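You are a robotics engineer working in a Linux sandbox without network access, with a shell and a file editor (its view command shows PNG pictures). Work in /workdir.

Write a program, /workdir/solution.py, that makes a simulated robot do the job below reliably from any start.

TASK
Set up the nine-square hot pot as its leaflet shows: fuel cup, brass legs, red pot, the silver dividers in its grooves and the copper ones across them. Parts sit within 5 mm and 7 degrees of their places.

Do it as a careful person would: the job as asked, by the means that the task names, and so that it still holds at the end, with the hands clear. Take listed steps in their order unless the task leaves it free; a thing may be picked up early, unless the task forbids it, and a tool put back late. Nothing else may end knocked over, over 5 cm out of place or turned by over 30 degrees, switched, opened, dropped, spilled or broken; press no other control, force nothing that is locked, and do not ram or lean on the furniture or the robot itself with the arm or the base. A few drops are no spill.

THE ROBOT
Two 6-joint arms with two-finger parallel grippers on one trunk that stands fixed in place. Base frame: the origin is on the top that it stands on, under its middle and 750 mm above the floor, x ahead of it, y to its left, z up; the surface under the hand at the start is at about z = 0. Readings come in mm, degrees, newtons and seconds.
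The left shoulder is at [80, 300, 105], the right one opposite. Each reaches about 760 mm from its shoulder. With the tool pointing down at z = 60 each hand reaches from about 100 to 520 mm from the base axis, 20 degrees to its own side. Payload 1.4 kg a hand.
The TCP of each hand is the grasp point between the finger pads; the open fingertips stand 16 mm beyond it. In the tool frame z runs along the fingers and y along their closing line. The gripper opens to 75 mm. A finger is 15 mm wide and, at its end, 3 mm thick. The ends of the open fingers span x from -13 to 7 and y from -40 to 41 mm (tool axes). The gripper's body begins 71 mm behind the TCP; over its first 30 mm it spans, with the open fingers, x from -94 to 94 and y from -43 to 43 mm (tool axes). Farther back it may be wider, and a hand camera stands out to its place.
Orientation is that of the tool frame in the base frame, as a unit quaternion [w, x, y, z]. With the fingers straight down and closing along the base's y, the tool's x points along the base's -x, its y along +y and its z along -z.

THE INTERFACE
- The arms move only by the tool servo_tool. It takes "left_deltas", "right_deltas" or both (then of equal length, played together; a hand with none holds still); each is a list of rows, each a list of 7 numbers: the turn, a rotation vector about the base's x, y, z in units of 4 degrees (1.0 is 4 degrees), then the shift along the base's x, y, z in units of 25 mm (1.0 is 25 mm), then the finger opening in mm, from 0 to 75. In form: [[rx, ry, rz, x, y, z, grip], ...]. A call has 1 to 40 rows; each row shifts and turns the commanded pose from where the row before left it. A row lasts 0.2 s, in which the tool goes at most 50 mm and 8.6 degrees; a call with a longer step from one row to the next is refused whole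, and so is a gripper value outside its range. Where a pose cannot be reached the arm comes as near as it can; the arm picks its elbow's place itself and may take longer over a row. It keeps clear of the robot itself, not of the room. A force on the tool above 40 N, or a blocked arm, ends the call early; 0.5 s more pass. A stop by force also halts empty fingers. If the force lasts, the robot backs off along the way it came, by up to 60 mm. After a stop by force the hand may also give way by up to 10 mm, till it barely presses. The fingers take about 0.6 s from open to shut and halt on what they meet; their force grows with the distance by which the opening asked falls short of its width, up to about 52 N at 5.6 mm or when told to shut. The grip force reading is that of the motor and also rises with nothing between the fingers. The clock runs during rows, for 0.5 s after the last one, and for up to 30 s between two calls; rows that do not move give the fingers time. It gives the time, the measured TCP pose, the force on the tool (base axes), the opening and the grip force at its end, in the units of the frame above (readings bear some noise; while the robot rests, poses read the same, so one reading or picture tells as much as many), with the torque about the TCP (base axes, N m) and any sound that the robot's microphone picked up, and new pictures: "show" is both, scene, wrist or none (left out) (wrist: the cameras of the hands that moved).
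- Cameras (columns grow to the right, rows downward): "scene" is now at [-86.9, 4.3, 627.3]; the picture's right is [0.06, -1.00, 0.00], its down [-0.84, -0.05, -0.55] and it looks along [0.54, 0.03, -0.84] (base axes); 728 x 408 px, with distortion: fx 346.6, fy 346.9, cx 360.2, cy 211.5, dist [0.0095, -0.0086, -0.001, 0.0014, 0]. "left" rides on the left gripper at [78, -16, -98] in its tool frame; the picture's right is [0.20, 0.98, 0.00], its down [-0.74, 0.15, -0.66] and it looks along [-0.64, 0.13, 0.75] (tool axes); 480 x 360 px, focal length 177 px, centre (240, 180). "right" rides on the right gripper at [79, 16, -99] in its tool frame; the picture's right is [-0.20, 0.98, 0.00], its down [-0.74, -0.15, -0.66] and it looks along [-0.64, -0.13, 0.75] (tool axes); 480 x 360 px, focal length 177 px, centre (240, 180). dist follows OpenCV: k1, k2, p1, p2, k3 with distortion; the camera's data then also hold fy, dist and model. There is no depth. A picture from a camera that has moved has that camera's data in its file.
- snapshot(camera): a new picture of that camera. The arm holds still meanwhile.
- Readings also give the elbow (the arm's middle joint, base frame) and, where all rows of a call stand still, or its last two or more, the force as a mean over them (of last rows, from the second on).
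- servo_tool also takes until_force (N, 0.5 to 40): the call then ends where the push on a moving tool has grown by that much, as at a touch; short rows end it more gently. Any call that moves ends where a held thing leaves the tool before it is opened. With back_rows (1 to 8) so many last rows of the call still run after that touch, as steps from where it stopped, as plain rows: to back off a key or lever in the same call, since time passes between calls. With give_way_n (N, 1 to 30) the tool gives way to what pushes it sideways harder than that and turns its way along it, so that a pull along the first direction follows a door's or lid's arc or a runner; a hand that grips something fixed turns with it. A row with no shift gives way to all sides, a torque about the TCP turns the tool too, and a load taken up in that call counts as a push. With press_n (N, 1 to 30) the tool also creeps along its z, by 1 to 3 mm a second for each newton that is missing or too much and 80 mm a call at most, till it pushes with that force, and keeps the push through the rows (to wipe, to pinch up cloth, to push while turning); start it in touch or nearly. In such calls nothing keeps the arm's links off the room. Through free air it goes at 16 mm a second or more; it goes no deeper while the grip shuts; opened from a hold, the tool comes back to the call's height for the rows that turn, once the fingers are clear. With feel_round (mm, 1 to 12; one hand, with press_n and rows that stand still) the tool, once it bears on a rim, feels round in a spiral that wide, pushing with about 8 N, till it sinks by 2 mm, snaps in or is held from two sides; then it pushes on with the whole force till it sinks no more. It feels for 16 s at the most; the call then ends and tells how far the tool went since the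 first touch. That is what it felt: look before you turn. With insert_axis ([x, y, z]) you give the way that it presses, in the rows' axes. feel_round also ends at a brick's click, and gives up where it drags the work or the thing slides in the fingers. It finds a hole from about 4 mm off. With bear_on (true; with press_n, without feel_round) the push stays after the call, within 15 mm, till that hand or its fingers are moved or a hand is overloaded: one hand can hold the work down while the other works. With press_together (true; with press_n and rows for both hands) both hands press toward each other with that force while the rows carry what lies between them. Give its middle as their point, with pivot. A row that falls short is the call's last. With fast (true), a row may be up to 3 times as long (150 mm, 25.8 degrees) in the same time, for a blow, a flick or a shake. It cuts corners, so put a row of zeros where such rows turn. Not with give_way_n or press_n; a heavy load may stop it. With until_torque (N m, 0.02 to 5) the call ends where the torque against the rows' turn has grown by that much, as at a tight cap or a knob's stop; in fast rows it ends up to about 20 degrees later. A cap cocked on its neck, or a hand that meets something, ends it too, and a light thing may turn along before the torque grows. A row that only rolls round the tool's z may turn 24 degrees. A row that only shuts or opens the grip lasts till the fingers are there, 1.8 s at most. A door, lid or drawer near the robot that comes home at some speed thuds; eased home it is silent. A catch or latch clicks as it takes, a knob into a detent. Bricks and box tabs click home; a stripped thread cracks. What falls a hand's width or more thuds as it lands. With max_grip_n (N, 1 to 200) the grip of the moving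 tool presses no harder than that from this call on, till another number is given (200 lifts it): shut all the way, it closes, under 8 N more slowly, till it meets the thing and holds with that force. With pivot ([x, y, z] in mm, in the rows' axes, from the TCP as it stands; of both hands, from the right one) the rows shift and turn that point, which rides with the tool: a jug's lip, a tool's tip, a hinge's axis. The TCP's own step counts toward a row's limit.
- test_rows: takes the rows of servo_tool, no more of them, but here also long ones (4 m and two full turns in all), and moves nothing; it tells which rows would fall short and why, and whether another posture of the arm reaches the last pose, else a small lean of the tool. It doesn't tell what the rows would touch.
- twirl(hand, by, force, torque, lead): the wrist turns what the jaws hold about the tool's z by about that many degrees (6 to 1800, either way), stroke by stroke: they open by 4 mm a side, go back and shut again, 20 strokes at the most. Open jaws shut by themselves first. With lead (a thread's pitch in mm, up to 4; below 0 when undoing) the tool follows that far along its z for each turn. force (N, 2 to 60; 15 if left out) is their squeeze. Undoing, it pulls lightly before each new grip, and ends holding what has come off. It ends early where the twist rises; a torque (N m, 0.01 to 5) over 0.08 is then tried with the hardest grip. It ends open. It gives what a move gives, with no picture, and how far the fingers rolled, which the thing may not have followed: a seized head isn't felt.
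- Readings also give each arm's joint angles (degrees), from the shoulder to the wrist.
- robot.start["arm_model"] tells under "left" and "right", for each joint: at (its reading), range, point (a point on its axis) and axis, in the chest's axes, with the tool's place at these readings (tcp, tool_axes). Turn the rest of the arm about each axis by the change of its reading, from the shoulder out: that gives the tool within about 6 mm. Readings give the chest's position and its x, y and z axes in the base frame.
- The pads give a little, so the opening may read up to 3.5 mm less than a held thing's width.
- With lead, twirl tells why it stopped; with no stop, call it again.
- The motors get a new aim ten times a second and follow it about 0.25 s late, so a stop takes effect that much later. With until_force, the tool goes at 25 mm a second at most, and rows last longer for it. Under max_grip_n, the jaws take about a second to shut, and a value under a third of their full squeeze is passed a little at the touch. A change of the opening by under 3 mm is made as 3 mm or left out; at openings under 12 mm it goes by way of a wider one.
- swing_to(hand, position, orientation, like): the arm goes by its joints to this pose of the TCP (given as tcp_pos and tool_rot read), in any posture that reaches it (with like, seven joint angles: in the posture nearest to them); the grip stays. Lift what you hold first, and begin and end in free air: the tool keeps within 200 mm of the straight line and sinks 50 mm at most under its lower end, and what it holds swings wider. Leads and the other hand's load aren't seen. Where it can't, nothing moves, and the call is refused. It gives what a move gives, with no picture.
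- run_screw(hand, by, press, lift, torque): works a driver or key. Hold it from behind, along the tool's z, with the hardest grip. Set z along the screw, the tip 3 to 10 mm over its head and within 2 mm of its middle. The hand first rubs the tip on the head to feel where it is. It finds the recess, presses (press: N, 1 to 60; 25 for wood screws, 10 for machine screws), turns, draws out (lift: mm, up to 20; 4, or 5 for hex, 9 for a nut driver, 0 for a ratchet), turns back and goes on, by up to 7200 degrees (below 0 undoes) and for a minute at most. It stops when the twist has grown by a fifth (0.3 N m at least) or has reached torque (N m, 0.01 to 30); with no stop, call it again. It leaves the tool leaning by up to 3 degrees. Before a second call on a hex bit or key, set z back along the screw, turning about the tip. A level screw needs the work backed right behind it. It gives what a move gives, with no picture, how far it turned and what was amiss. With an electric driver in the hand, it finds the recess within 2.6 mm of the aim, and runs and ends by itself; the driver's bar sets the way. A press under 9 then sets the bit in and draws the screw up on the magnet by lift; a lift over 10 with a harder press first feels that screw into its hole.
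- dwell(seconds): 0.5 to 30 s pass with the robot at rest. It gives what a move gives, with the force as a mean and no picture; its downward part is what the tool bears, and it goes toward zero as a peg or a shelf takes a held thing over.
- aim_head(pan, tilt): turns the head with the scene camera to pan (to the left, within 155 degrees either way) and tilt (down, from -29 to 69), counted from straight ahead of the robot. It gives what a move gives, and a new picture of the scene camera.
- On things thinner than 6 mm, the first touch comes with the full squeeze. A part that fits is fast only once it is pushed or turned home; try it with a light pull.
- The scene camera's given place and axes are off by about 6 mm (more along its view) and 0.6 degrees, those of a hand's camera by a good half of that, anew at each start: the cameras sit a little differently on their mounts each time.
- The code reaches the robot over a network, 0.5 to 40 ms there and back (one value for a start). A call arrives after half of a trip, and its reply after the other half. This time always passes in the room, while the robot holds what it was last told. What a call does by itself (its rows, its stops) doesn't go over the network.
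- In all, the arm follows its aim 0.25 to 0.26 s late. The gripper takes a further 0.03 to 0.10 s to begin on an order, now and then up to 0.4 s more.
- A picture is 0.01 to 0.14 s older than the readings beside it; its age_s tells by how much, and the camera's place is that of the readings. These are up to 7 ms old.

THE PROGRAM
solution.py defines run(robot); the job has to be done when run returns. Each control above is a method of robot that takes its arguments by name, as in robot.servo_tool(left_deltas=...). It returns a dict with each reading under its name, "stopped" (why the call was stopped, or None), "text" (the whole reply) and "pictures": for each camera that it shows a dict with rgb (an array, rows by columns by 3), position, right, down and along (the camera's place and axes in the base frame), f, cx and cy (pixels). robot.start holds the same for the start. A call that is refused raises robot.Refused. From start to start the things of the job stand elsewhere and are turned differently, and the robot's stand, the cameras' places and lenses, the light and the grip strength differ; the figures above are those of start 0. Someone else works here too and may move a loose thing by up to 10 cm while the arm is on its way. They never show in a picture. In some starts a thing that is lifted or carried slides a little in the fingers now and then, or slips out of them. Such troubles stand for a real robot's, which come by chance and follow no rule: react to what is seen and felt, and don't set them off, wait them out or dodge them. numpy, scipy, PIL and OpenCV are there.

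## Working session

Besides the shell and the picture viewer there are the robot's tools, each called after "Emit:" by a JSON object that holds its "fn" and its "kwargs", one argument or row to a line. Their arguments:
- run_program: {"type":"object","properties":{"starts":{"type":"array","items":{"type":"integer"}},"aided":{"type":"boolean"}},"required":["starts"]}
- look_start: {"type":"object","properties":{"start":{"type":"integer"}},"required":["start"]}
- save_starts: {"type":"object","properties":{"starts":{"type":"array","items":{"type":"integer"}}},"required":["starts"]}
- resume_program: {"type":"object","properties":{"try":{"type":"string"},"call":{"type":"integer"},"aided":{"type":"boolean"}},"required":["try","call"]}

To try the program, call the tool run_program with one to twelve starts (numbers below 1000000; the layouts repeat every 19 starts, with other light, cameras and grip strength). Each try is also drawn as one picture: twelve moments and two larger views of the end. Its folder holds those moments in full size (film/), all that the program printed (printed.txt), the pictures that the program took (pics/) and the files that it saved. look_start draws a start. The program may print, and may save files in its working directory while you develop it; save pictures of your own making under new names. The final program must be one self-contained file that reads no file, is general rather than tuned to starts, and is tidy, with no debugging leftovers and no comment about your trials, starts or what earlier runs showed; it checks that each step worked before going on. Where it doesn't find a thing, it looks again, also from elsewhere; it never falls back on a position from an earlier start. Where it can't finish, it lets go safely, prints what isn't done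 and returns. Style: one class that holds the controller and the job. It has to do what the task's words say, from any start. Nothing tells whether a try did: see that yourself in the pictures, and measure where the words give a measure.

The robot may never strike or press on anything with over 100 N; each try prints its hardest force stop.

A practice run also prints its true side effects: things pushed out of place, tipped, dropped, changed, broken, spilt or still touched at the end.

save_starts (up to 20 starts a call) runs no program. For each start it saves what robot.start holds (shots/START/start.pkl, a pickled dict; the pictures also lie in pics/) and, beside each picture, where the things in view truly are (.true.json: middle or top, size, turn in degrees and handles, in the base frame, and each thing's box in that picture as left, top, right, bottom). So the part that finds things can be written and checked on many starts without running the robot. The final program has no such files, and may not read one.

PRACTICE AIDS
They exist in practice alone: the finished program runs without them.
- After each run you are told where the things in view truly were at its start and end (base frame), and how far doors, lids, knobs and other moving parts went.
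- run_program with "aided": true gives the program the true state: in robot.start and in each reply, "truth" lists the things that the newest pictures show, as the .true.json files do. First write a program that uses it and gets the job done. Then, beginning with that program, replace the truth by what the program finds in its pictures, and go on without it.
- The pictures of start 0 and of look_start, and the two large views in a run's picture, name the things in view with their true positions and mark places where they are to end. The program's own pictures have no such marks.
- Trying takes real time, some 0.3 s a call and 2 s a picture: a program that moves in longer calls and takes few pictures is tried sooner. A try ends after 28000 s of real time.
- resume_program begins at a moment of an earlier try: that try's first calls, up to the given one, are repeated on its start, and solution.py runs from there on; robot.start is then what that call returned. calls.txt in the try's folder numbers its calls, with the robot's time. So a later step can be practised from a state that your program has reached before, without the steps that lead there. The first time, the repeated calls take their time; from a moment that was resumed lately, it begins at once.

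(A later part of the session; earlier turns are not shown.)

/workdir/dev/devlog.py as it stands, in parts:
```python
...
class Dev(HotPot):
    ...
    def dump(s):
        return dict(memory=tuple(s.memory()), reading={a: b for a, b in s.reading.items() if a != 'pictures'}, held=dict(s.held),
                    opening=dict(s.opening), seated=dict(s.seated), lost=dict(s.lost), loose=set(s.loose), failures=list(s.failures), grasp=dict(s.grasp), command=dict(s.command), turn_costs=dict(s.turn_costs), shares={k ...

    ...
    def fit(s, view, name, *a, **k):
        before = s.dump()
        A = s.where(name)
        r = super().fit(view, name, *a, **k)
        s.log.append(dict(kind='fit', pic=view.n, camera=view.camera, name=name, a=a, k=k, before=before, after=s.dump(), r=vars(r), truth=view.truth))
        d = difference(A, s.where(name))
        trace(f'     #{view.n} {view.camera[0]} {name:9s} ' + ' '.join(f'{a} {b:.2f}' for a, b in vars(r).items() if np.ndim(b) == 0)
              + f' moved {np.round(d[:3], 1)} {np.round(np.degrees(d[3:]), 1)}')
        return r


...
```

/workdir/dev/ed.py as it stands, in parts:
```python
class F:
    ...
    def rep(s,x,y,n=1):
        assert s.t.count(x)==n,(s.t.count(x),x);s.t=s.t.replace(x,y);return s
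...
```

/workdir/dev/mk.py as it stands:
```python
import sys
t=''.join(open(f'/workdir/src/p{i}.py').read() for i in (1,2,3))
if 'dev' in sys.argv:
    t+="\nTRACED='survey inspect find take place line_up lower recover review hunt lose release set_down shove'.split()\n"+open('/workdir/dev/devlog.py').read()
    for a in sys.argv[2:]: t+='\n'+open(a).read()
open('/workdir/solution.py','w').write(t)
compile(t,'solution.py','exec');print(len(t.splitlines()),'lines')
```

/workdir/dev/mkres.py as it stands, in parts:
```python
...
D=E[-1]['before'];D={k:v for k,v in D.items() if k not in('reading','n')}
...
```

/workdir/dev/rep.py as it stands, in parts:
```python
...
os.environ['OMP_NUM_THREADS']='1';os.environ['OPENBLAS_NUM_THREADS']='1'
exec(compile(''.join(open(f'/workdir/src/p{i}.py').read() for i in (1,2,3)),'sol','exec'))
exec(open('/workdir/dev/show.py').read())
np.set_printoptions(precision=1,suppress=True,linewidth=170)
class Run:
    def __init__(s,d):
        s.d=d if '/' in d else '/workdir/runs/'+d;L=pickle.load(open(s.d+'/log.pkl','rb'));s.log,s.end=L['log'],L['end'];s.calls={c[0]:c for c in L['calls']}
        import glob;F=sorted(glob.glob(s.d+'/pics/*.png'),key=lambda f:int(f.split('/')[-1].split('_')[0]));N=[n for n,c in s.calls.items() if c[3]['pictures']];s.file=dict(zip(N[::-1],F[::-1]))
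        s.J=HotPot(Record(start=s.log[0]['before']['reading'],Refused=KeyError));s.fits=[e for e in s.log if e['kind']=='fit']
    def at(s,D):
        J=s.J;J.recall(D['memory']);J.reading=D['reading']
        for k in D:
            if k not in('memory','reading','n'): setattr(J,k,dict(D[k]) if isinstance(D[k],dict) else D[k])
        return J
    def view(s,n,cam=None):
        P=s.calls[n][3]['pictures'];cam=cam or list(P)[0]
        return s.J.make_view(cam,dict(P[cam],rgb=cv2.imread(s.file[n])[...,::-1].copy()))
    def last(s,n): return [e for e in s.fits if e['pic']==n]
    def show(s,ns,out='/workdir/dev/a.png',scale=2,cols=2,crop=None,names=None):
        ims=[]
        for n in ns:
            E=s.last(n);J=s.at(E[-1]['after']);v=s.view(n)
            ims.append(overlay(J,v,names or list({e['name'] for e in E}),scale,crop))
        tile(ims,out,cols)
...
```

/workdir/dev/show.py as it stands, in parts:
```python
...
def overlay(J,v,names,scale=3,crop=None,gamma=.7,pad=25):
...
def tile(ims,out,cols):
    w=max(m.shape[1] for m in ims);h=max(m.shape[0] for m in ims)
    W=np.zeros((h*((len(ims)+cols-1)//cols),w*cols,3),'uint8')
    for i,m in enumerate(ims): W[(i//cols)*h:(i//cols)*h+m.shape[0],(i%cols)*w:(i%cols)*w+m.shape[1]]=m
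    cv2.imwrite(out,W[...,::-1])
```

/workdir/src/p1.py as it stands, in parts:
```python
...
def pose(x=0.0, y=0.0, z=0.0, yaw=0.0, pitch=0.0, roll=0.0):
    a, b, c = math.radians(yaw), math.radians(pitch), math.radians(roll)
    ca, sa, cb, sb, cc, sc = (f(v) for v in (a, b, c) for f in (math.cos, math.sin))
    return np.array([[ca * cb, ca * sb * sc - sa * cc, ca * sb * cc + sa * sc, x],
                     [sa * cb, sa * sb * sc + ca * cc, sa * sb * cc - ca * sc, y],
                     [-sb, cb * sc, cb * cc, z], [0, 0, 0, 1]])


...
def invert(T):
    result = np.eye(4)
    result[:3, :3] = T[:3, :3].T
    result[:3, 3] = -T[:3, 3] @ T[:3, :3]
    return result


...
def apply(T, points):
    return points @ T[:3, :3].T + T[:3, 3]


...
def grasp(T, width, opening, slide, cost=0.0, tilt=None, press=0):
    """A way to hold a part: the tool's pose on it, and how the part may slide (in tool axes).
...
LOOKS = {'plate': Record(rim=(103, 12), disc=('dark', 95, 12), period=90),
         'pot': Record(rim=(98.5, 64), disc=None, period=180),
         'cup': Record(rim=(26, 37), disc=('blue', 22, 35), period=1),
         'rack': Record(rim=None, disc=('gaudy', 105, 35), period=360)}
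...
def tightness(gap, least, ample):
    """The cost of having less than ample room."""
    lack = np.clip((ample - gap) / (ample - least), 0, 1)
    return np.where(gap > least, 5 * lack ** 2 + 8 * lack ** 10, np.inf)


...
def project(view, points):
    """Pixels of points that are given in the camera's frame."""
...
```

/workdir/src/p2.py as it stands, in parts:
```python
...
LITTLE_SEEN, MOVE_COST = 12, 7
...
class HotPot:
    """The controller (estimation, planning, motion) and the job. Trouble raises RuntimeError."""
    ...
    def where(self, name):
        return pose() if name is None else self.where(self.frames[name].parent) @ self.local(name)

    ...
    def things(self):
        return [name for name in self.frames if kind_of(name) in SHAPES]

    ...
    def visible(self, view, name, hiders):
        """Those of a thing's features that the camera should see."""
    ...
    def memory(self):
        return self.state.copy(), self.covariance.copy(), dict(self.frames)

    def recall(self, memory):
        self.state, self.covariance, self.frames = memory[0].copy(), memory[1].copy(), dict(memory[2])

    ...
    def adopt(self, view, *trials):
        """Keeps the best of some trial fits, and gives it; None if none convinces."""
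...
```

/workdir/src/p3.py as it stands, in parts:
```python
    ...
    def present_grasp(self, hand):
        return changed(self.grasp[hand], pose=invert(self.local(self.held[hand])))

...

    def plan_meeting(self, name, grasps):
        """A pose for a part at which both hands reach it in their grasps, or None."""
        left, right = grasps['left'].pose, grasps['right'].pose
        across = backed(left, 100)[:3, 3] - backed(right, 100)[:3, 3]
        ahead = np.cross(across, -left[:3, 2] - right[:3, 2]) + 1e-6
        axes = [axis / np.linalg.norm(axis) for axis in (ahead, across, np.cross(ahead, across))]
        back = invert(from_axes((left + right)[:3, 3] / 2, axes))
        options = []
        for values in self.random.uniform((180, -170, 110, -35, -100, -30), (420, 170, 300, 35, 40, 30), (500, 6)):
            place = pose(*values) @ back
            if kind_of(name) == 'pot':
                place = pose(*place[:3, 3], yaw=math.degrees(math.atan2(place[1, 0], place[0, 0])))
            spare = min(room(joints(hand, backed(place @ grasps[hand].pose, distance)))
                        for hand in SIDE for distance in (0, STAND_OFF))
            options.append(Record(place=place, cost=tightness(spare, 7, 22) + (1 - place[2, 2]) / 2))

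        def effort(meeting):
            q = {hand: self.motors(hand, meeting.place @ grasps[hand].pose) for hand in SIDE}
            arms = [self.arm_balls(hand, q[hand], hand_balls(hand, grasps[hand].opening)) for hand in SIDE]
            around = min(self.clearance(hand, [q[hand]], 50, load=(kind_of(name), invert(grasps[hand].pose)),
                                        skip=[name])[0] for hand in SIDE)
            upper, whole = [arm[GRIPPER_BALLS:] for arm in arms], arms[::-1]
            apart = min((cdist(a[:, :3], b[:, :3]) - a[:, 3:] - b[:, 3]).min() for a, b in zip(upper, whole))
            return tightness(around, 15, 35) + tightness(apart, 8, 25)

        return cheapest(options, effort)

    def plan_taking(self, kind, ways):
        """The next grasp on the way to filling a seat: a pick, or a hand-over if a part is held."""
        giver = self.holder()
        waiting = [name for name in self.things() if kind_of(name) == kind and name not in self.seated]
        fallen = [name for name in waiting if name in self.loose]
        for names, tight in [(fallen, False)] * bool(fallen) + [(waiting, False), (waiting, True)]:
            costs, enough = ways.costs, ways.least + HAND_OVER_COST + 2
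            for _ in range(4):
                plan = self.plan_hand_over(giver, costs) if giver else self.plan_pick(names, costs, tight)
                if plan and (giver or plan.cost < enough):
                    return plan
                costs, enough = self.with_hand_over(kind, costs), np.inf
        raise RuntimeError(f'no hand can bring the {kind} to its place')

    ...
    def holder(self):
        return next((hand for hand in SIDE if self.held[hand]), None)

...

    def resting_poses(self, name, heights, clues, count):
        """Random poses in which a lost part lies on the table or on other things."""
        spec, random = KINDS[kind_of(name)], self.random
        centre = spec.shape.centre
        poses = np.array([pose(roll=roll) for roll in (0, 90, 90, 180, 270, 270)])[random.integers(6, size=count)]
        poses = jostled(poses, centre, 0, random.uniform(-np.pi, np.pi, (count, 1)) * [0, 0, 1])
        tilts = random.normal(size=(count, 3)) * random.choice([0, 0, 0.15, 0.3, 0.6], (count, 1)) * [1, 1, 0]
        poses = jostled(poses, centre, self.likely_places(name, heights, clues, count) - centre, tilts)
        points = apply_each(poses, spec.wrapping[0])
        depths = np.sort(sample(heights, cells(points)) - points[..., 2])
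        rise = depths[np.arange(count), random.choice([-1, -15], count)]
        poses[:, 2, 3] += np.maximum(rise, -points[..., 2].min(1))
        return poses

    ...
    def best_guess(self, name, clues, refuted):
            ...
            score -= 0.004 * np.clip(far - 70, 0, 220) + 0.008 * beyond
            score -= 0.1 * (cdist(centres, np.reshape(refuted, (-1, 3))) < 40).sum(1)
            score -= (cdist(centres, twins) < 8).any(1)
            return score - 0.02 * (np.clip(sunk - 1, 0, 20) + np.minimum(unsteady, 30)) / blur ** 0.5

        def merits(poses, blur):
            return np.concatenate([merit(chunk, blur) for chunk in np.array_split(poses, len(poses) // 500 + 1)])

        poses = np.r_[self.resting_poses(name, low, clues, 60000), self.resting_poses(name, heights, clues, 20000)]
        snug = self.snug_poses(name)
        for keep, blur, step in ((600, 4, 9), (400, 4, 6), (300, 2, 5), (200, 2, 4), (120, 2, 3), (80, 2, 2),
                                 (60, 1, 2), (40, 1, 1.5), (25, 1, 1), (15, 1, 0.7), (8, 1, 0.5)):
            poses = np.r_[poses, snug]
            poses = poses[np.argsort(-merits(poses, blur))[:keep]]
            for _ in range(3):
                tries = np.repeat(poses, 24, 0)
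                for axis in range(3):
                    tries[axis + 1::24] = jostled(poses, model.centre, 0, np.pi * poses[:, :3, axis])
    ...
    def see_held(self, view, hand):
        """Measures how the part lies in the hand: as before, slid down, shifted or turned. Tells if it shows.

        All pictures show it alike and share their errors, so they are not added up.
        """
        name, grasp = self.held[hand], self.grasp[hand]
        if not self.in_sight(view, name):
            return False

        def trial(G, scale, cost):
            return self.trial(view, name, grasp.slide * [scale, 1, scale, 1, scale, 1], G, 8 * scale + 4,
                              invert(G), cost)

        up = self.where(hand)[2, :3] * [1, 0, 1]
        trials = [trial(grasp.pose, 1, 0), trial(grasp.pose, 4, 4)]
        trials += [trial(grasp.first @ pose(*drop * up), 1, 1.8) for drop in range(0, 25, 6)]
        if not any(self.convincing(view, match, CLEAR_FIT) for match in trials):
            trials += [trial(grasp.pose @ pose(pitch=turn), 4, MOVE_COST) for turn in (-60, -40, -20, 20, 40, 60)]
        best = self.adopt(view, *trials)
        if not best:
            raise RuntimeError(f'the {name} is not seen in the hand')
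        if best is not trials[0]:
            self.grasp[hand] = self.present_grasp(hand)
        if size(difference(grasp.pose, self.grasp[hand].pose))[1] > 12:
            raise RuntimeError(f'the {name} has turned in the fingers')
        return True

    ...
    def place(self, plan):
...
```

```bash
cd /workdir; ls runs | grep 028; ls runs/028_start81 runs/028_start83 2>&1 | head -20; awk '/take <silver 2/{f=1} f' runs/028_start80/trace.txt | cut -c1-140 | grep -v "rack\| pot " | head -120
```

```text
028_start75
028_start76
028_start77
028_start78
028_start79
028_start80
028_start81
028_start82
028_start83
028_start84
028_start85
028_start86
runs/028_start81:
pics
printed.txt
solution.py

runs/028_start83:
pics
printed.txt
solution.py
#267 t=520 take <silver 2 right>
     #269 r silver 2  share 0.98 surprise 0.18 evidence 9.07 moved [-0.  -0.2  0. ] [ 0.   0.1 -0. ]
     #273 r silver 2  share 0.98 surprise 0.33 evidence 9.81 moved [-0.  -0.1 -0. ] [ 0. -0. -0.]
#278 t=540 take <silver 2 left>
     #281 s silver 2  share 0.54 surprise 0.72 evidence 0.66 moved [-0.6  1.3 -0.1] [-0.   0.   0.1]
     #281 s silver 2  share 0.55 surprise 0.70 evidence 0.93 moved [-1.   1.   0.1] [-0.9  0.2 -0.9]
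     #281 s silver 2  share 0.54 surprise 0.75 evidence 0.57 moved [-0.7  1.3 -0.1] [-0.   0.   0.1]
     #281 s silver 2  share 0.53 surprise 1.07 evidence 0.29 moved [-1.8  2.5  0.8] [ 0.5 -0.   0.8]
     #281 s silver 2  share 0.53 surprise 1.52 evidence 0.14 moved [-3.   4.1  1.6] [ 1.1 -0.1  1.7]
     #281 s silver 2  share 0.47 surprise 1.84 evidence -0.10 moved [-3.9  5.2  2.4] [ 1.6 -0.2  2.3]
     #281 s silver 2  share 0.51 surprise 2.17 evidence -0.36 moved [-5.1  6.4  3.2] [ 2.2 -0.2  3.1]
     #281 s silver 2  share 0.00 surprise 0.00 evidence 0.00 moved [0. 0. 0.] [0. 0. 0.]
     #281 s silver 2  share 0.18 surprise 0.61 evidence -0.86 moved [ 2.8 -9.2 -3.1] [-3.5  0.5 -4.4]
     #281 s silver 2  share 0.44 surprise 1.22 evidence -0.53 moved [ 4.9  1.8 -2.5] [-1.4  0.1 -2.1]
     #281 s silver 2  share 0.53 surprise 1.92 evidence 0.02 moved [ 22.3  -6.7 -19.6] [-11.6   1.6 -13.9]
     #281 s silver 2  share 0.62 surprise 1.64 evidence 1.09 moved [-14.3   6.4  12.3] [ 4.8 -0.7  5.8]
     #281 s silver 2  share 0.64 surprise 1.43 evidence 0.88 moved [ 1.4 -7.5 -0.8] [ 2.7 -0.2  3. ]
#281 ! take: the silver 2 has turned in the fingers
#281 t=546 recover
#282 t=550 review
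     #284 s plate     share 0.78 surprise 0.82 evidence 13.92 moved [0. 0. 0.] [-0.  0. -0.]
     #284 s plate     share 0.84 surprise 0.32 evidence 16.16 moved [ 0.7 -0.1  0. ] [-0.   0.  -1.1]
     #284 s plate     share 0.76 surprise 1.01 evidence 12.31 moved [ 0.9  0.3 -0. ] [ 0. -0.  4.]
     #284 s plate     share 0.77 surprise 0.59 evidence 11.54 moved [ 0.6 -0.3 -0. ] [ 0.  -0.   2.3]
#284 t=558 inspect
     #286 l silver 1  share 0.99 surprise 0.80 evidence 27.64 moved [ 0.4 -0.6 -0.8] [-0.8  0.2 -0.2]
#286 t=563 review
     #288 s plate     share 0.80 surprise 0.75 evidence 14.55 moved [0. 0. 0.] [-0.  0. -0.]
#288 t=568 take <silver 2 left>
     #291 s silver 2  share 0.76 surprise 1.37 evidence 4.07 moved [ 1.9  0.8 -3.2] [-1.4 -0.5 -1.2]
     #291 s silver 2  share 0.76 surprise 0.99 evidence 4.44 moved [ 2.9  0.8 -4. ] [-2.  -0.9 -2. ]
     #291 s silver 2  share 1.00 surprise 0.12 evidence 4.60 moved [-0.1  0.1 -0. ] [0.  0.1 0. ]
     #291 s silver 2  share 1.00 surprise 0.18 evidence 4.77 moved [-0.2  0.2 -0.1] [0.1 0.1 0.1]
     #291 s silver 2  share 1.00 surprise 0.11 evidence 5.07 moved [-0.  -0.1  0. ] [ 0.  0. -0.]
     #291 s silver 2  share 1.00 surprise 0.13 evidence 5.03 moved [-0.1  0.  -0. ] [0. 0. 0.]
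     #291 s silver 2  share 0.97 surprise 0.09 evidence 4.91 moved [-0.1  0.   0. ] [0. 0. 0.]
     #293 l silver 2  share 0.70 surprise 2.84 evidence 3.76 moved [-0.1 -0.4 -0. ] [-0.6  0.1  0.2]
     #293 l silver 2  share 0.86 surprise 1.13 evidence 4.84 moved [-0.9 -2.5 -0.6] [-2.5 -0.6  2.8]
     #297 l silver 2  share 0.63 surprise 1.59 evidence 2.10 moved [ 0.3 -0.3 -0.2] [-0.2 -0.1 -0.1]
     #297 l silver 2  share 0.88 surprise 1.03 evidence 6.15 moved [-1.3 -1.1 -1.7] [-2.6 -0.6  2.4]
#301 ! take: the silver 2 is not between the fingers
#301 t=595 recover
#303 t=601 review
     #306 s plate     share 0.78 surprise 0.72 evidence 13.95 moved [0. 0. 0.] [ 0.  0. -0.]
#306 t=615 inspect
     #308 l silver 1  share 0.98 surprise 0.37 evidence 23.00 moved [ 0.  -0.1 -0.6] [-0.2  0.3 -0.5]
#308 t=620 review
     #310 s plate     share 0.78 surprise 0.75 evidence 14.27 moved [0. 0. 0.] [ 0.  0. -0.]
#310 t=632 take <silver 2 left>
     #313 s silver 2  share 0.65 surprise 2.58 evidence 1.64 moved [ 4.3  4.2 -8.7] [-4.   0.3 -2.4]
     #313 s silver 2  share 0.55 surprise 1.16 evidence 2.87 moved [  7.    7.9 -10.5] [-3.8  0.3 -2.5]
     #313 s silver 2  share 0.88 surprise 0.22 evidence 5.83 moved [-0.1 -0.4  0. ] [ 0. -0.  0.]
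     #313 s silver 2  share 0.84 surprise 0.65 evidence 5.70 moved [-0.4  0.2  1.6] [ 0.8 -0.1  0.4]
     #313 s silver 2  share 0.87 surprise 1.21 evidence 5.39 moved [-0.6  0.7  3. ] [ 1.4 -0.2  0.7]
     #313 s silver 2  share 0.89 surprise 1.73 evidence 5.04 moved [-0.8  1.9  4.5] [ 2.1 -0.4  1. ]
     #313 s silver 2  share 0.89 surprise 2.20 evidence 4.21 moved [-1.   3.1  5.8] [ 2.7 -0.5  1.3]
#313 ! take: the silver 2 has turned in the fingers
#313 t=647 recover
#314 t=652 set_down right
#316 t=667 lose silver 2
#316 t=667 release right
#318 t=672 review
     #320 s plate     share 0.81 surprise 0.75 evidence 14.31 moved [0. 0. 0.] [ 0.  0. -0.]
#320 t=683 hunt silver 2
     guess [169. 207.   2.] [0.0, 1.0, 0.04]
     #323 l plate     share 0.72 surprise 1.92 evidence 18.66 moved [ 0.  -0.1 -0. ] [-0.  0. -0.]
     #323 l cup       share 0.00 surprise 0.00 evidence 0.00 moved [0. 0. 0.] [0. 0. 0.]
     #323 l copper 1  share 0.92 surprise 1.31 evidence 3.86 moved [ 0.1  2.8 -0. ] [-0.  -0.9  0.1]
     #323 l copper 2  share 1.00 surprise 0.91 evidence 2.02 moved [-0.   0.9 -0. ] [-0.1 -1.8 -0. ]
     guess [168. 206.   2.] [0.0, 1.0, 0.01]
     #323 l silver 2  share 0.92 surprise 0.78 evidence 25.83 moved [-0.1  0.1 -0.7] [0.7 0.2 0.6]
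     #325 l plate     share 0.78 surprise 2.36 evidence 19.36 moved [ 0.2 -0.1 -0. ] [-0. -0. -0.]
     #325 l cup       share 0.00 surprise 0.00 evidence 0.00 moved [0. 0. 0.] [0. 0. 0.]
     #325 l copper 1  share 1.00 surprise 1.39 evidence 4.43 moved [0.2 2.2 0. ] [0.1 2.5 0.1]
     #325 l copper 2  share 1.00 surprise 0.52 evidence 2.59 moved [ 0.   1.1 -0. ] [-0.  -0.4  0. ]
     guess [168. 206.   1.] [-0.0, 1.0, 0.01]
     #325 l silver 2  share 0.95 surprise 0.57 evidence 28.28 moved [-0.   0.2  0.5] [ 0.5 -0.2  0.5]
     #327 l plate     share 0.81 surprise 2.56 evidence 22.29 moved [ 0. -0.  0.] [-0. -0. -0.]
     #327 l cup       share 0.00 surprise 0.00 evidence 0.00 moved [0. 0. 0.] [0. 0. 0.]
     #327 l copper 1  share 1.00 surprise 0.81 evidence 9.13 moved [0.1 1.8 0. ] [ 0.   0.6 -0. ]
     #327 l copper 2  share 1.00 surprise 0.49 evidence 5.41 moved [0.1 0.6 0. ] [0.  1.1 0. ]
     guess [168. 206.   2.] [-0.01, 1.0, 0.02]
     #327 l silver 2  share 0.97 surprise 0.31 evidence 28.94 moved [-0.2  0.1 -0.2] [-0.1 -0.1 -0. ]
!! found silver 2 at [168. 206.   2.] tilt 89 true None tilt None  cpu 114
#327 t=784 find []
#329 t=818 inspect
     #331 l silver 1  share 0.98 surprise 0.39 evidence 24.40 moved [ 0.1  0.1 -0. ] [-0.4  0.1 -0.3]
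#331 t=822 review
     #333 s plate     share 0.80 surprise 0.68 evidence 14.43 moved [-0. -0.  0.] [ 0.  0. -0.]
#333 t=828 take <silver 2 left>
     #335 l silver 2  share 0.97 surprise 2.33 evidence 35.77 moved [ 0.2 -0.  -0. ] [-0.8 -0.2 -0.4]
     #338 l silver 2  share 0.95 surprise 0.78 evidence 36.32 moved [ 0. -0. -0.] [-0.   0.  -0.1]
     #346 l silver 2  share 0.97 surprise 1.09 evidence 29.99 moved [-0.1 -0.1 -2.4] [-0.1  0.2 -0.1]
     #346 l silver 2  share 0.97 surprise 0.32 evidence 30.21 moved [-0.1 -0.1 -2.4] [-0.1  0.2 -0.1]
     #346 l silver 2  share 0.97 surprise 1.09 evidence 29.99 moved [-0.1 -0.1 -2.4] [-0.1  0.2 -0.1]
     #346 l silver 2  share 0.96 surprise 1.72 evidence 29.56 moved [-0.1 -0.2  3.6] [-0.   0.2 -0.1]
     #346 l silver 2  share 0.96 surprise 4.53 evidence 26.01 moved [-0.1 -0.2  9.5] [-0.   0.2 -0.1]
     #346 l silver 2  share 0.66 surprise 4.25 evidence 9.14 moved [ -1.1 -10.    6.8] [-3.2  2.2  0.1]
     #346 l silver 2  share 0.55 surprise 2.11 evidence 4.16 moved [-2.5  3.  -3. ] [ 3.2  3.2 -0.3]
#346 t=858 take <silver 2 right>
     #348 l silver 2  share 0.85 surprise 1.07 evidence 25.28 moved [ 0.4 -0.9 -2.1] [-0.2  0.1 -0.1]
     #348 l silver 2  share 0.86 surprise 0.32 evidence 25.91 moved [ 0.5 -0.9 -2.1] [-0.2  0.1 -0.1]
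     #348 l silver 2  share 0.85 surprise 1.07 evidence 25.27 moved [ 0.4 -0.9 -2.1] [-0.2  0.1 -0.1]
     #348 l silver 2  share 0.86 surprise 1.54 evidence 25.44 moved [ 0.7 -0.9  3.9] [-0.2  0.1 -0.1]
     #348 l silver 2  share 0.85 surprise 3.98 evidence 22.41 moved [ 0.8 -0.8  9.8] [-0.2  0.1 -0.1]
     #348 l silver 2  share 0.43 surprise 2.14 evidence 1.04 moved [-3.4  3.4 -1.3] [ 4.9  4.6 -1.3]
     #348 l silver 2  share 0.38 surprise 1.79 evidence -1.00 moved [-2.3 -0.1 -0.5] [ 1.8  3.6 -1.1]
     #350 r silver 2  share 0.96 surprise 1.96 evidence 27.52 moved [-0.5 -0.1 -0.6] [0.3 0.1 0. ]
     #352 r silver 2  share 0.93 surprise 0.80 evidence 28.85 moved [ 0.  -0.1 -0. ] [-0.1  0.   0. ]
#354 t=878 release left
     #358 r silver 2  share 0.97 surprise 0.97 evidence 31.65 moved [ 0.9  0.8 -0.1] [-0.   0.2 -0.1]
     #358 r silver 2  share 0.97 surprise 0.65 evidence 31.70 moved [ 0.9  1.2 -0.2] [-0.   0.2  0.1]
     #358 r silver 2  share 0.97 surprise 0.97 evidence 31.66 moved [ 0.9  0.8 -0.1] [-0.   0.2 -0.1]
     #358 r silver 2  share 0.97 surprise 1.26 evidence 31.44 moved [ 1.8 -0.8  0.7] [-0.   0.2  0. ]
     #358 r silver 2  share 0.97 surprise 2.06 evidence 29.85 moved [ 2.8 -2.2  1.3] [-0.   0.2  0.2]
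     #358 r silver 2  share 0.95 surprise 2.63 evidence 27.97 moved [ 3.7 -2.9  1.7] [-0.   0.2  0.1]
     #358 r silver 2  share 0.93 surprise 2.58 evidence 27.75 moved [ 4.5 -2.8  1.7] [ 0.  -0.2 -0.5]
#358 t=888 take <silver 2 left>
     #360 r silver 2  share 0.99 surprise 0.98 evidence 33.76 moved [ 0.7  0.3 -0.6] [-0.1  0.2 -0.1]
     #360 r silver 2  share 0.99 surprise 0.81 evidence 33.80 moved [ 0.7  0.6 -0.7] [-0.   0.2 -0.1]
```

```bash
cd /workdir/dev && cat t41.py; cat > t67.py <<'EOF'
exec(open('/workdir/dev/rep.py').read().split("if __name__")[0])
R=Run('028_start80');ims=[]
for n in (278,280,281,291,293,297):
    e=[e for e in R.log if e['kind']=='snap' and e['pic']==n][0];J=R.at(e['before']);v=R.view(n)
    im=overlay(J,v,['silver 2'],1.3 if v.camera!='scene' else 1.3,None)
    ims.append(im if v.camera!='scene' else im[:468,160:784])
    T=invert(J.where(f'{v.camera} camera'))@J.where('silver 2');ends=project(v,apply(T,J.visible(v,'silver 2',J.things())[0]))
    print(n,v.camera,np.minimum(np.linalg.norm(ends[:, 0] - ends[:, 1], axis=1) / 8, 1).sum())
print(J.grasp['right'].first,J.grasp['right'].pose)
tile(ims,'/workdir/dev/a.png',3)
EOF
python t67.py; cat ../runs/028_start81/printed.txt | tail -5; ls ../runs/028_start81/pics | tail -3; ls ../runs/028_start83/pics | tail -3;  ls ../runs/028_start84/pics | tail -3; ls ../runs/028_start86/pics | tail -3
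```

```text
import sys; sys.path.insert(0,'/workdir/dev')
from rep import *
R=Run(sys.argv[1]);ims=[]
for n in eval(sys.argv[2]):
    E=R.last(n) or [e for e in R.log if e['kind']=='snap' and e['pic']==n]
    # state after the picture has been used: the next log entry's 'before'
    i=max(k for k,e in enumerate(R.log) if e is E[-1]);nxt=next(e for e in R.log[i+1:] if 'before' in e)
    J=R.at(dict(nxt['before'],reading=E[-1]['before']['reading']));v=R.view(n)
    im=overlay(J,v,sys.argv[3].split(','),int(sys.argv[4]) if len(sys.argv)>4 else 1);cv2.putText(im,str(n),(3,14),0,.5,(255,255,0));ims.append(im)
tile(ims,'/workdir/dev/a.png',3 if len(sys.argv)<5 else 2)
278 right 10.19937840313273
280 right 10.199378403132727
281 scene 21.32011953992178
291 scene 15.759946624476946
293 left 27.863512382441392
297 left 24.579881846621184
[[ 0.9 -0.  -0.4 81.6]
 [-0.  -1.   0.  -0. ]
 [-0.4  0.  -0.9 34.3]
 [ 0.   0.   0.   1. ]] [[ 0.9 -0.   0.4 93.5]
 [ 0.  -1.  -0.  -0. ]
 [ 0.4  0.  -0.9 35.1]
 [ 0.   0.   0.   1. ]]
304_left.png
318_left.json
318_left.png
351_right.png
355_right.json
355_right.png
228_left.png
236_left.json
236_left.png
331_left.png
333_scene.json
333_scene.png
```

View /workdir/dev/a.png

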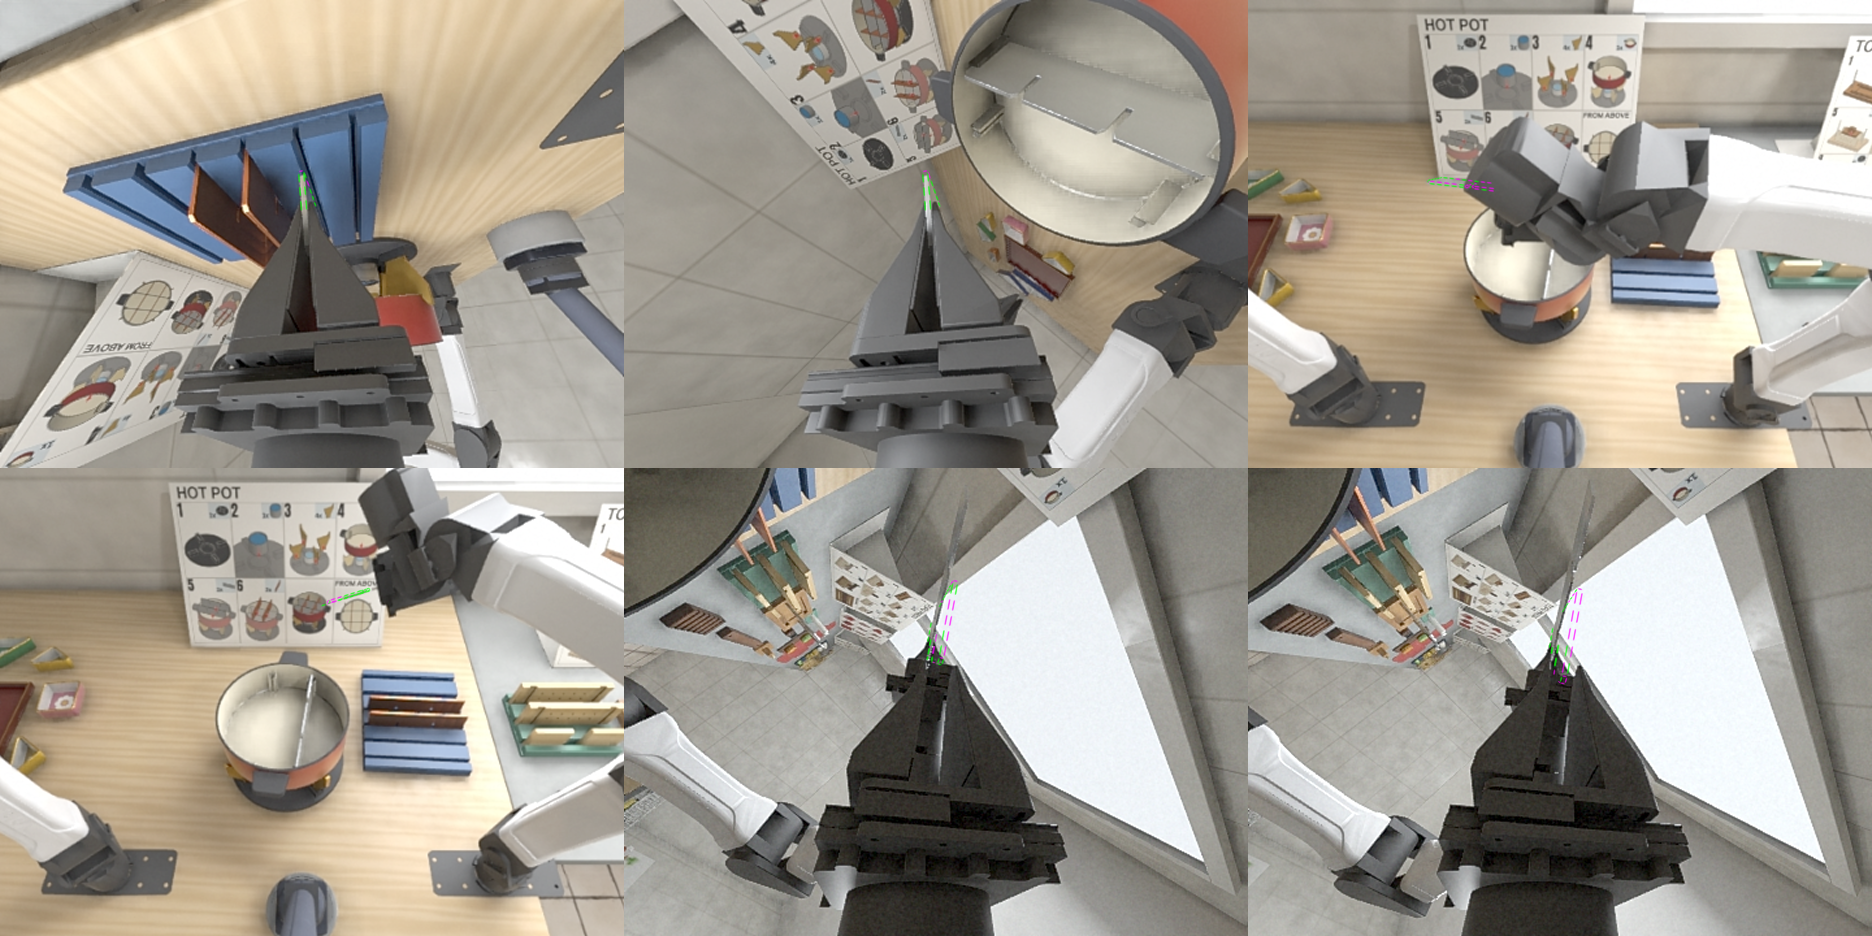

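```bash
cd /workdir/dev && cat > t68.py <<'EOF'
exec(open('/workdir/dev/rep.py').read().split("if __name__")[0])
import glob
for d in sorted(sum((glob.glob('/workdir/runs/'+a) for a in sys.argv[1:]),[])):
    if not os.path.exists(d+'/log.pkl') or '1015' in d or '1019' in d: continue
    R=Run(d)
    for i,e in enumerate(R.log):
        if e['kind']=='snap' and e['camera']=='scene' and any(e['before']['held'].values()) and R.log[i-1]['kind']=='snap' and R.log[i-1]['camera']!='scene':
            J=R.at(e['before']);h=J.holder();name=J.held[h];T=J.where(name);ray=T[:3,3]-J.where('scene camera')[:3,3];ray/=np.linalg.norm(ray)
            F=R.last(e['pic'])
            print(d[-12:],e['pic'],name,h,f'face {abs(ray@T[:3,1]):.2f}',T[:3,3],' '.join(f"{f['r']['share']:.2f}/{f['r']['evidence']:.0f}" for f in F[:2]+F[7:]),flush=True)
EOF
python t68.py "024*" "025*" "026*" "027*" "028*"
```

```text
/024_start50 92 leg 2 left face 0.28 [253.7 102.8 201.1] 0.97/8 0.97/8
/024_start50 124 leg 2 left face 0.36 [419.1  21.3 193.5] 0.96/7 0.92/6
/024_start50 343 silver 2 right face 0.17 [428.   49.6 202.2] 0.91/10 0.88/10
/024_start67 258 silver 2 right face 0.14 [390.1  53.1 258.9] 0.93/15 0.95/15
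/024_start69 270 silver 2 right face 0.12 [410.1  56.  202.1] 0.93/9 0.96/9
/024_start72 303 silver 1 right face 0.15 [442.9  -2.5 256.2] 0.97/10 0.94/10
/025_start68 220 silver 2 right face 0.11 [408.9  25.5 234.1] 0.88/8 0.90/9
/025_start68 269 silver 1 right face 0.31 [ 400.  -131.3  128.6] 0.84/8 0.81/8
/025_start73 213 silver 2 right face 0.04 [ 376.9 -103.4  232.6] 0.89/8 0.88/9
/025_start73 260 silver 1 right face 0.09 [431.2  98.1 206.7] 
/025_start73 278 silver 1 right face 0.00 [305.7 -28.7 212.2] 0.94/15 0.94/15
/025_start74 228 silver 2 right face 0.29 [ 393.6 -160.8  125.8] 0.74/6 0.76/6
/025_start74 287 silver 1 right face 0.15 [419.  182.  200.1] 0.95/10 0.91/10
27_start1018 229 silver 2 right face 0.18 [433.9 -40.6 244.1] 0.80/6 0.75/6
27_start1018 277 silver 1 right face 0.07 [422.6 -86.4 196.3] 0.85/9 0.90/9
/028_start75 226 silver 2 right face 0.17 [430.  168.9 201.5] 0.94/10 0.93/10
/028_start75 277 silver 1 right face 0.01 [383.   19.6 213.9] 0.98/16 0.99/16
/028_start76 232 silver 2 right face 0.09 [359.5 119.1 243.1] 0.79/5 0.82/6
/028_start76 281 silver 1 right face 0.06 [390.6 -47.8 264.5] 0.82/12 0.82/11
/028_start79 240 silver 2 right face 0.12 [424.3 176.7 149.6] 0.89/8 0.93/8
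/028_start79 290 silver 1 right face 0.20 [404.9  36.3 215.6] 0.88/7 0.86/7
/028_start80 234 silver 1 right face 0.30 [431.7 -81.8 192.1] 0.79/8 0.79/8
/028_start80 281 silver 2 right face 0.12 [293.8  70.2 239.4] 0.54/1 0.55/1 0.00/0 0.18/-1 0.44/-1 0.53/0 0.62/1 0.64/1
/028_start80 291 silver 2 right face 0.01 [418.5 -99.2 253. ] 0.76/4 0.76/4
/028_start80 313 silver 2 right face 0.29 [422.8 -10.6 203.5] 0.65/2 0.55/3
```

```bash
cd /workdir/dev && cat > t69.py <<'EOF'
exec(open('/workdir/dev/rep.py').read().split("if __name__")[0])
src=''.join(open(f'/workdir/src/p{i}.py').read() for i in (3,))
import textwrap
body=src[src.index('    def plan_meeting('):src.index('    def plan_taking(')]
body=body.replace("+ (1 - place[2, 2]) / 2))","+ (1 - place[2, 2]) / 2 + W*(1-face(self,place))))").replace('(500, 6)','(N, 6)')
exec(textwrap.dedent(body));HotPot.plan_meeting=plan_meeting
def face(J,T):
    ray=T[:3,3]-J.where('scene camera')[:3,3];return abs(ray@T[:3,1])/np.linalg.norm(ray)
for d in sys.argv[1:]:
    R=Run(d)
    for e in R.log:
        if e['kind']=='take' and 'meeting' in e['a'][0]:
            J=R.at(e['before']);p=e['a'][0];g=J.holder();s=''
            for W,N in ((0,500),(4,500),(8,500),(8,1500)):
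                m=J.plan_meeting(p['name'],{g:J.present_grasp(g),p['hand']:p['grasp']})
                s+=f" | {face(J,m.place):.2f} c{m.cost-W*(1-face(J,m.place)):.1f} {m.place[:3,3].round()}"
            print(d,p['name'],s,flush=True)
EOF
python t69.py 028_start80 028_start75 028_start79 024_start50
```

```text
028_start80 silver 1  | 0.03 c0.2 [428. 188. 200.] | 0.57 c0.5 [414. -81. 276.] | 0.66 c0.9 [448.  -7. 278.] | 0.68 c1.0 [297. -21. 249.]
028_start80 silver 2  | 0.13 c0.1 [424. -63. 242.] | 0.62 c0.6 [358. 108. 268.] | 0.60 c0.7 [357. -73. 253.] | 0.61 c0.5 [316.  44. 288.]
028_start80 silver 2  | 0.08 c0.4 [304. -19. 212.] | 0.57 c0.7 [408. -54. 242.] | 0.64 c1.2 [ 421. -114.  301.] | 0.58 c0.8 [406. -22. 285.]
028_start80 silver 2  | 0.01 c0.2 [ 398. -116.  190.] | 0.48 c0.4 [412.  80. 255.] | 0.43 c0.8 [353. -70. 245.] | 0.64 c0.7 [340. -96. 266.]
028_start80 silver 2  | 0.66 c0.5 [281.  80. 243.] | 0.93 c0.9 [355. 163. 287.] | 0.96 c0.8 [284. 126. 268.] | 0.94 c0.9 [360. 127. 291.]
028_start80 silver 2  | 0.41 c0.4 [368.   7. 273.] | 0.59 c0.5 [370. -45. 244.] | 0.62 c0.5 [ 446. -115.  261.] | 0.66 c0.5 [294.  48. 276.]
028_start75 silver 2  | 0.03 c0.2 [428. 188. 200.] | 0.57 c0.5 [414. -81. 276.] | 0.65 c0.9 [448.  -7. 278.] | 0.68 c1.0 [297. -21. 249.]
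028_start75 silver 1  | 0.13 c0.1 [424. -63. 242.] | 0.62 c0.7 [358. 109. 268.] | 0.60 c0.7 [357. -72. 253.] | 0.61 c0.5 [316.  45. 289.]
028_start79 silver 2  | 0.03 c0.2 [428. 189. 200.] | 0.57 c0.5 [414. -81. 276.] | 0.66 c1.1 [448.  -6. 278.] | 0.67 c1.0 [356. -40. 289.]
028_start79 silver 1  | 0.11 c0.1 [427. -89. 211.] | 0.62 c0.7 [357. 110. 268.] | 0.61 c0.5 [356. -70. 253.] | 0.61 c0.5 [315.  46. 289.]
024_start50 leg 2  | 0.39 c0.1 [269.  32. 207.] | 0.62 c0.2 [243. 121. 170.] | 0.67 c0.2 [337.   3. 173.] | 0.81 c0.2 [282.  62. 189.]
024_start50 leg 2  | 0.49 c0.1 [253.  68. 213.] | 0.69 c0.2 [367.   1. 217.] | 0.93 c1.6 [183.  36. 155.] | 0.81 c0.4 [388. -50. 150.]
024_start50 leg 2  | 0.44 c0.2 [303. -46. 241.] | 0.79 c0.3 [245.   5. 253.] | 0.82 c1.1 [354. 105. 233.] | 0.83 c0.2 [256.   2. 210.]
024_start50 leg 2  | 0.63 c0.2 [204.  28. 232.] | 0.71 c0.2 [199.  -3. 164.] | 0.84 c1.3 [239.  93. 144.] | 0.80 c0.4 [322.  34. 206.]
024_start50 silver 2  | 0.17 c0.1 [443. 139. 215.] | 0.60 c0.5 [377. -17. 300.] | 0.61 c0.7 [390.   8. 300.] | 0.60 c0.5 [329.   8. 251.]
```

```bash
cd /workdir && ls -la runs/028_start7[5-9]/log.pkl runs/023_start48/log.pkl; df -h . | tail -1; du -sh runs; cat /sys/fs/cgroup/memory.events 2>/dev/null; cat /sys/fs/cgroup/memory.peak /sys/fs/cgroup/memory.max 2>/dev/null; ls -la --time-style=full-iso runs/028_start81/pics | tail -2;  ls -la --time-style=full-iso runs/028_start8[3-6]/printed.txt runs/028_start7*/printed.txt
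```

```text
-rw-r--r-- 1 agent agent 163984480 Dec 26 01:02 runs/023_start48/log.pkl
-rw-r--r-- 1 agent agent 282684711 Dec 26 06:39 runs/028_start75/log.pkl
-rw-r--r-- 1 agent agent 287557259 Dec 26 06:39 runs/028_start76/log.pkl
-rw-r--r-- 1 agent agent 337215807 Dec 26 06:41 runs/028_start77/log.pkl
-rw-r--r-- 1 agent agent 264421804 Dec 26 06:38 runs/028_start78/log.pkl
-rw-r--r-- 1 agent agent 274791039 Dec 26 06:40 runs/028_start79/log.pkl
/dev/vda        252G   29G   53G  36% /
27G	runs
-rw-r--r-- 1 agent agent    193 1970-01-01 00:00:00.000000000 +0000 318_left.json
-rw-r--r-- 1 agent agent 215035 1970-01-01 00:00:00.000000000 +0000 318_left.png
-rw-r--r-- 1 agent agent  59 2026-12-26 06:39:40.724171959 +0000 runs/028_start75/printed.txt
-rw-r--r-- 1 agent agent  59 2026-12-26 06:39:45.547001732 +0000 runs/028_start76/printed.txt
-rw-r--r-- 1 agent agent 319 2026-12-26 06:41:48.146605494 +0000 runs/028_start77/printed.txt
-rw-r--r-- 1 agent agent  59 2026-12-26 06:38:42.542890187 +0000 runs/028_start78/printed.txt
-rw-r--r-- 1 agent agent  59 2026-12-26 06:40:09.515104963 +0000 runs/028_start79/printed.txt
-rw-r--r-- 1 agent agent   0 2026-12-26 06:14:50.610761477 +0000 runs/028_start83/printed.txt
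-rw-r--r-- 1 agent agent 334 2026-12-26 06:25:42.135375830 +0000 runs/028_start84/printed.txt
-rw-r--r-- 1 agent agent  59 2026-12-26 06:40:07.022674782 +0000 runs/028_start85/printed.txt
-rw-r--r-- 1 agent agent   0 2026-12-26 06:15:11.763352791 +0000 runs/028_start86/printed.txt
```

```bash
cd /workdir && cat runs/028_start84/printed.txt; cd dev && cat > e_v10.py <<'EOF'
from ed import *
with F('p3.py') as f:
    f.rep("""        \"\"\"A pose for a part at which both hands reach it in their grasps, or None.\"\"\"
""","""        \"\"\"A pose for a part at which both hands reach it in their grasps and the head sees its side, or None.\"\"\"
""")
    f.rep("""        options = []
        for values in self.random.uniform(""","""        eye, options = self.where('scene camera')[:3, 3], []
        for values in self.random.uniform(""")
    f.rep("""            options.append(Record(place=place, cost=tightness(spare, 7, 22) + (1 - place[2, 2]) / 2))
""","""            ray = place[:3, 3] - eye
            edge_on = (1 - abs(ray @ place[:3, 1]) / np.linalg.norm(ray)) * (name not in LOOKS)
            options.append(Record(place=place, cost=tightness(spare, 7, 22) + (1 - place[2, 2]) / 2 + 4 * edge_on))
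""")
    f.rep("""            trials += [trial(grasp.pose @ pose(pitch=turn), 4, MOVE_COST) for turn in (-60, -40, -20, 20, 40, 60)]
        best = self.adopt(view, *trials)
        if not best:
""","""            turned = [trial(grasp.pose @ pose(pitch=turn), 4, MOVE_COST) for turn in (-60, -40, -20, 20, 40, 60)]
            trials += [match for match in turned if match.cost < min(0, trials[0].cost)]
        best = self.adopt(view, *trials)
        if not best and view.camera == 'scene':
            return False
        if not best:
""")
    f.rep("def resting_poses(self, name, heights, clues, count):","def resting_poses(self, name, heights, clues, count=10000):")
    f.rep("""        poses = np.r_[self.resting_poses(name, low, clues, 60000), self.resting_poses(name, heights, clues, 20000)]
""","""        poses = np.concatenate([self.resting_poses(name, ground, clues) for ground in [low] * 6 + [heights] * 2])
""")
t=open('devlog.py').read()
t=t.replace("return dict(memory=tuple(s.memory()), reading","""import zlib
        m = s.memory(); key = hash(m[1].tobytes())
        if not hasattr(s, 'packed'): s.packed = {}
        if key not in s.packed: s.packed[key] = zlib.compress(m[1][np.triu_indices(len(m[1]))].astype('f4').tobytes(), 1)
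        return dict(memory=(m[0], s.packed[key], m[2]), reading""")
t=t.replace("after=s.dump(), r=vars(r)","after=dict(before, memory=(s.state.copy(), before['memory'][1], dict(s.frames))), r=dict(vars(r))")
open('devlog.py','w').write(t)
t=open('rep.py').read()
t=t.replace("J=s.J;J.recall(D['memory']);","J=s.J;J.recall(unpack(D['memory']));")
t=t.replace("class Run:","""def unpack(m):
    if not isinstance(m[1],bytes): return m
    import zlib;n=len(m[0]);C=np.zeros((n,n));C[np.triu_indices(n)]=np.frombuffer(zlib.decompress(m[1]),'f4');C=C+np.triu(C,1).T
    w,V=np.linalg.eigh(C);return m[0],(V*np.maximum(w,0))@V.T,m[2]
class Run:""")
open('rep.py','w').write(t)
EOF
python e_v10.py; cd ..; python dev/mk.py; cat dev/mkres.py; rm -f runs/00[2-9]_*/log.pkl runs/01[0-4]_*/log.pkl; cd dev; (python sim2.py "[1,4,5,11,15]" > s1.txt 2>&1 &) ; python sim2.py "[17,18,20,24,16]"; sleep 10; cat s1.txt
```

```text
   #159 STOPPED stopped in row 7 (right hand): the held thing left the tool; the commanded pose is now the measured one
Trouble: the right arm stopped short: stopped in row 7 (right hand): the held thing left the tool; the commanded pose is now the measured one.
!! found leg 3 at [387. -25.   3.] tilt 90 true None tilt None  cpu 83
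2016 lines
# builds a dev solution that resumes with the logged state: mkres.py RUN n [python statements on J]
import sys,base64,zlib; sys.path.insert(0,'/workdir/dev')
from rep import *
R=Run(sys.argv[1]);n=int(sys.argv[2])
E=[e for e in R.log if e['kind'] in('hardest_seat','plan_taking','take','review','recover') and e['before']['n']==n];print([e['kind'] for e in E])
D=E[-1]['before'];D={k:v for k,v in D.items() if k not in('reading','n')}
open('/workdir/dev/x_res.py','w').write(f'''
import base64, zlib
_run = Dev.run
def _resume(J):
    D = pickle.loads(zlib.decompress(base64.b64decode({base64.b64encode(zlib.compress(pickle.dumps(D)))!r})))
    J.recall(D.pop('memory')); J.__dict__.update(D); J.surveyed = True
    {sys.argv[3] if sys.argv[3:] else ""}
    _run(J)
Dev.run = _resume
''')
os.system('cd /workdir; python dev/mk.py dev dev/x_res.py')
17/17 cup:l leg:r~ leg:r leg:r~ leg:r pot:l sil:r22>l sil:r23>l~ cop:r cop:r~ | gap 10 34s
18/18 cup:l leg:r leg:r leg:r leg:r~ pot:l sil:r22>l sil:r24>l~ cop:r cop:r~ | gap 11 33s
20/1 cup:l~ leg:l leg:l29>r15>l leg:r43>l29>r15>l leg:r pot:l sil:l sil:l~ (L2) cop:r36>l23>r~ cop:r31>l19>r | gap 11 36s
24/5 cup:l leg:l leg:r leg:r leg:r pot:l sil:l sil:l cop:r20 cop:r | gap 7 34s
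16/16 cup:l leg:r leg:r leg:r leg:r pot:l sil:r sil:r22>l cop:r cop:r | gap 11 33s
1/1 cup:l leg:r leg:l leg:r30>l37>r22>l37>r22 leg:r pot:l sil:l sil:l cop:r36>l23>r cop:r | gap 6 32s
4/4 cup:l leg:r leg:r~ leg:r leg:r~ pot:l sil:r22>l sil:r22>l~ cop:r cop:r | gap 11 33s
5/5 cup:l leg:l leg:r leg:r leg:r pot:l sil:l sil:l~ cop:r34>l22>r~ cop:r | gap 9 37s
11/11 cup:l leg:r leg:r leg:r leg:r pot:l sil:r22>l sil:r22>l cop:r cop:r | gap 11 33s
15/15 cup:r leg:r leg:r leg:r leg:r pot:l sil:r sil:r34>l cop:r cop:r | gap 7 35s
```

```bash
cd /workdir && python dev/mk.py dev; cp -r src bak/src_v10
```

```text
2159 lines
```

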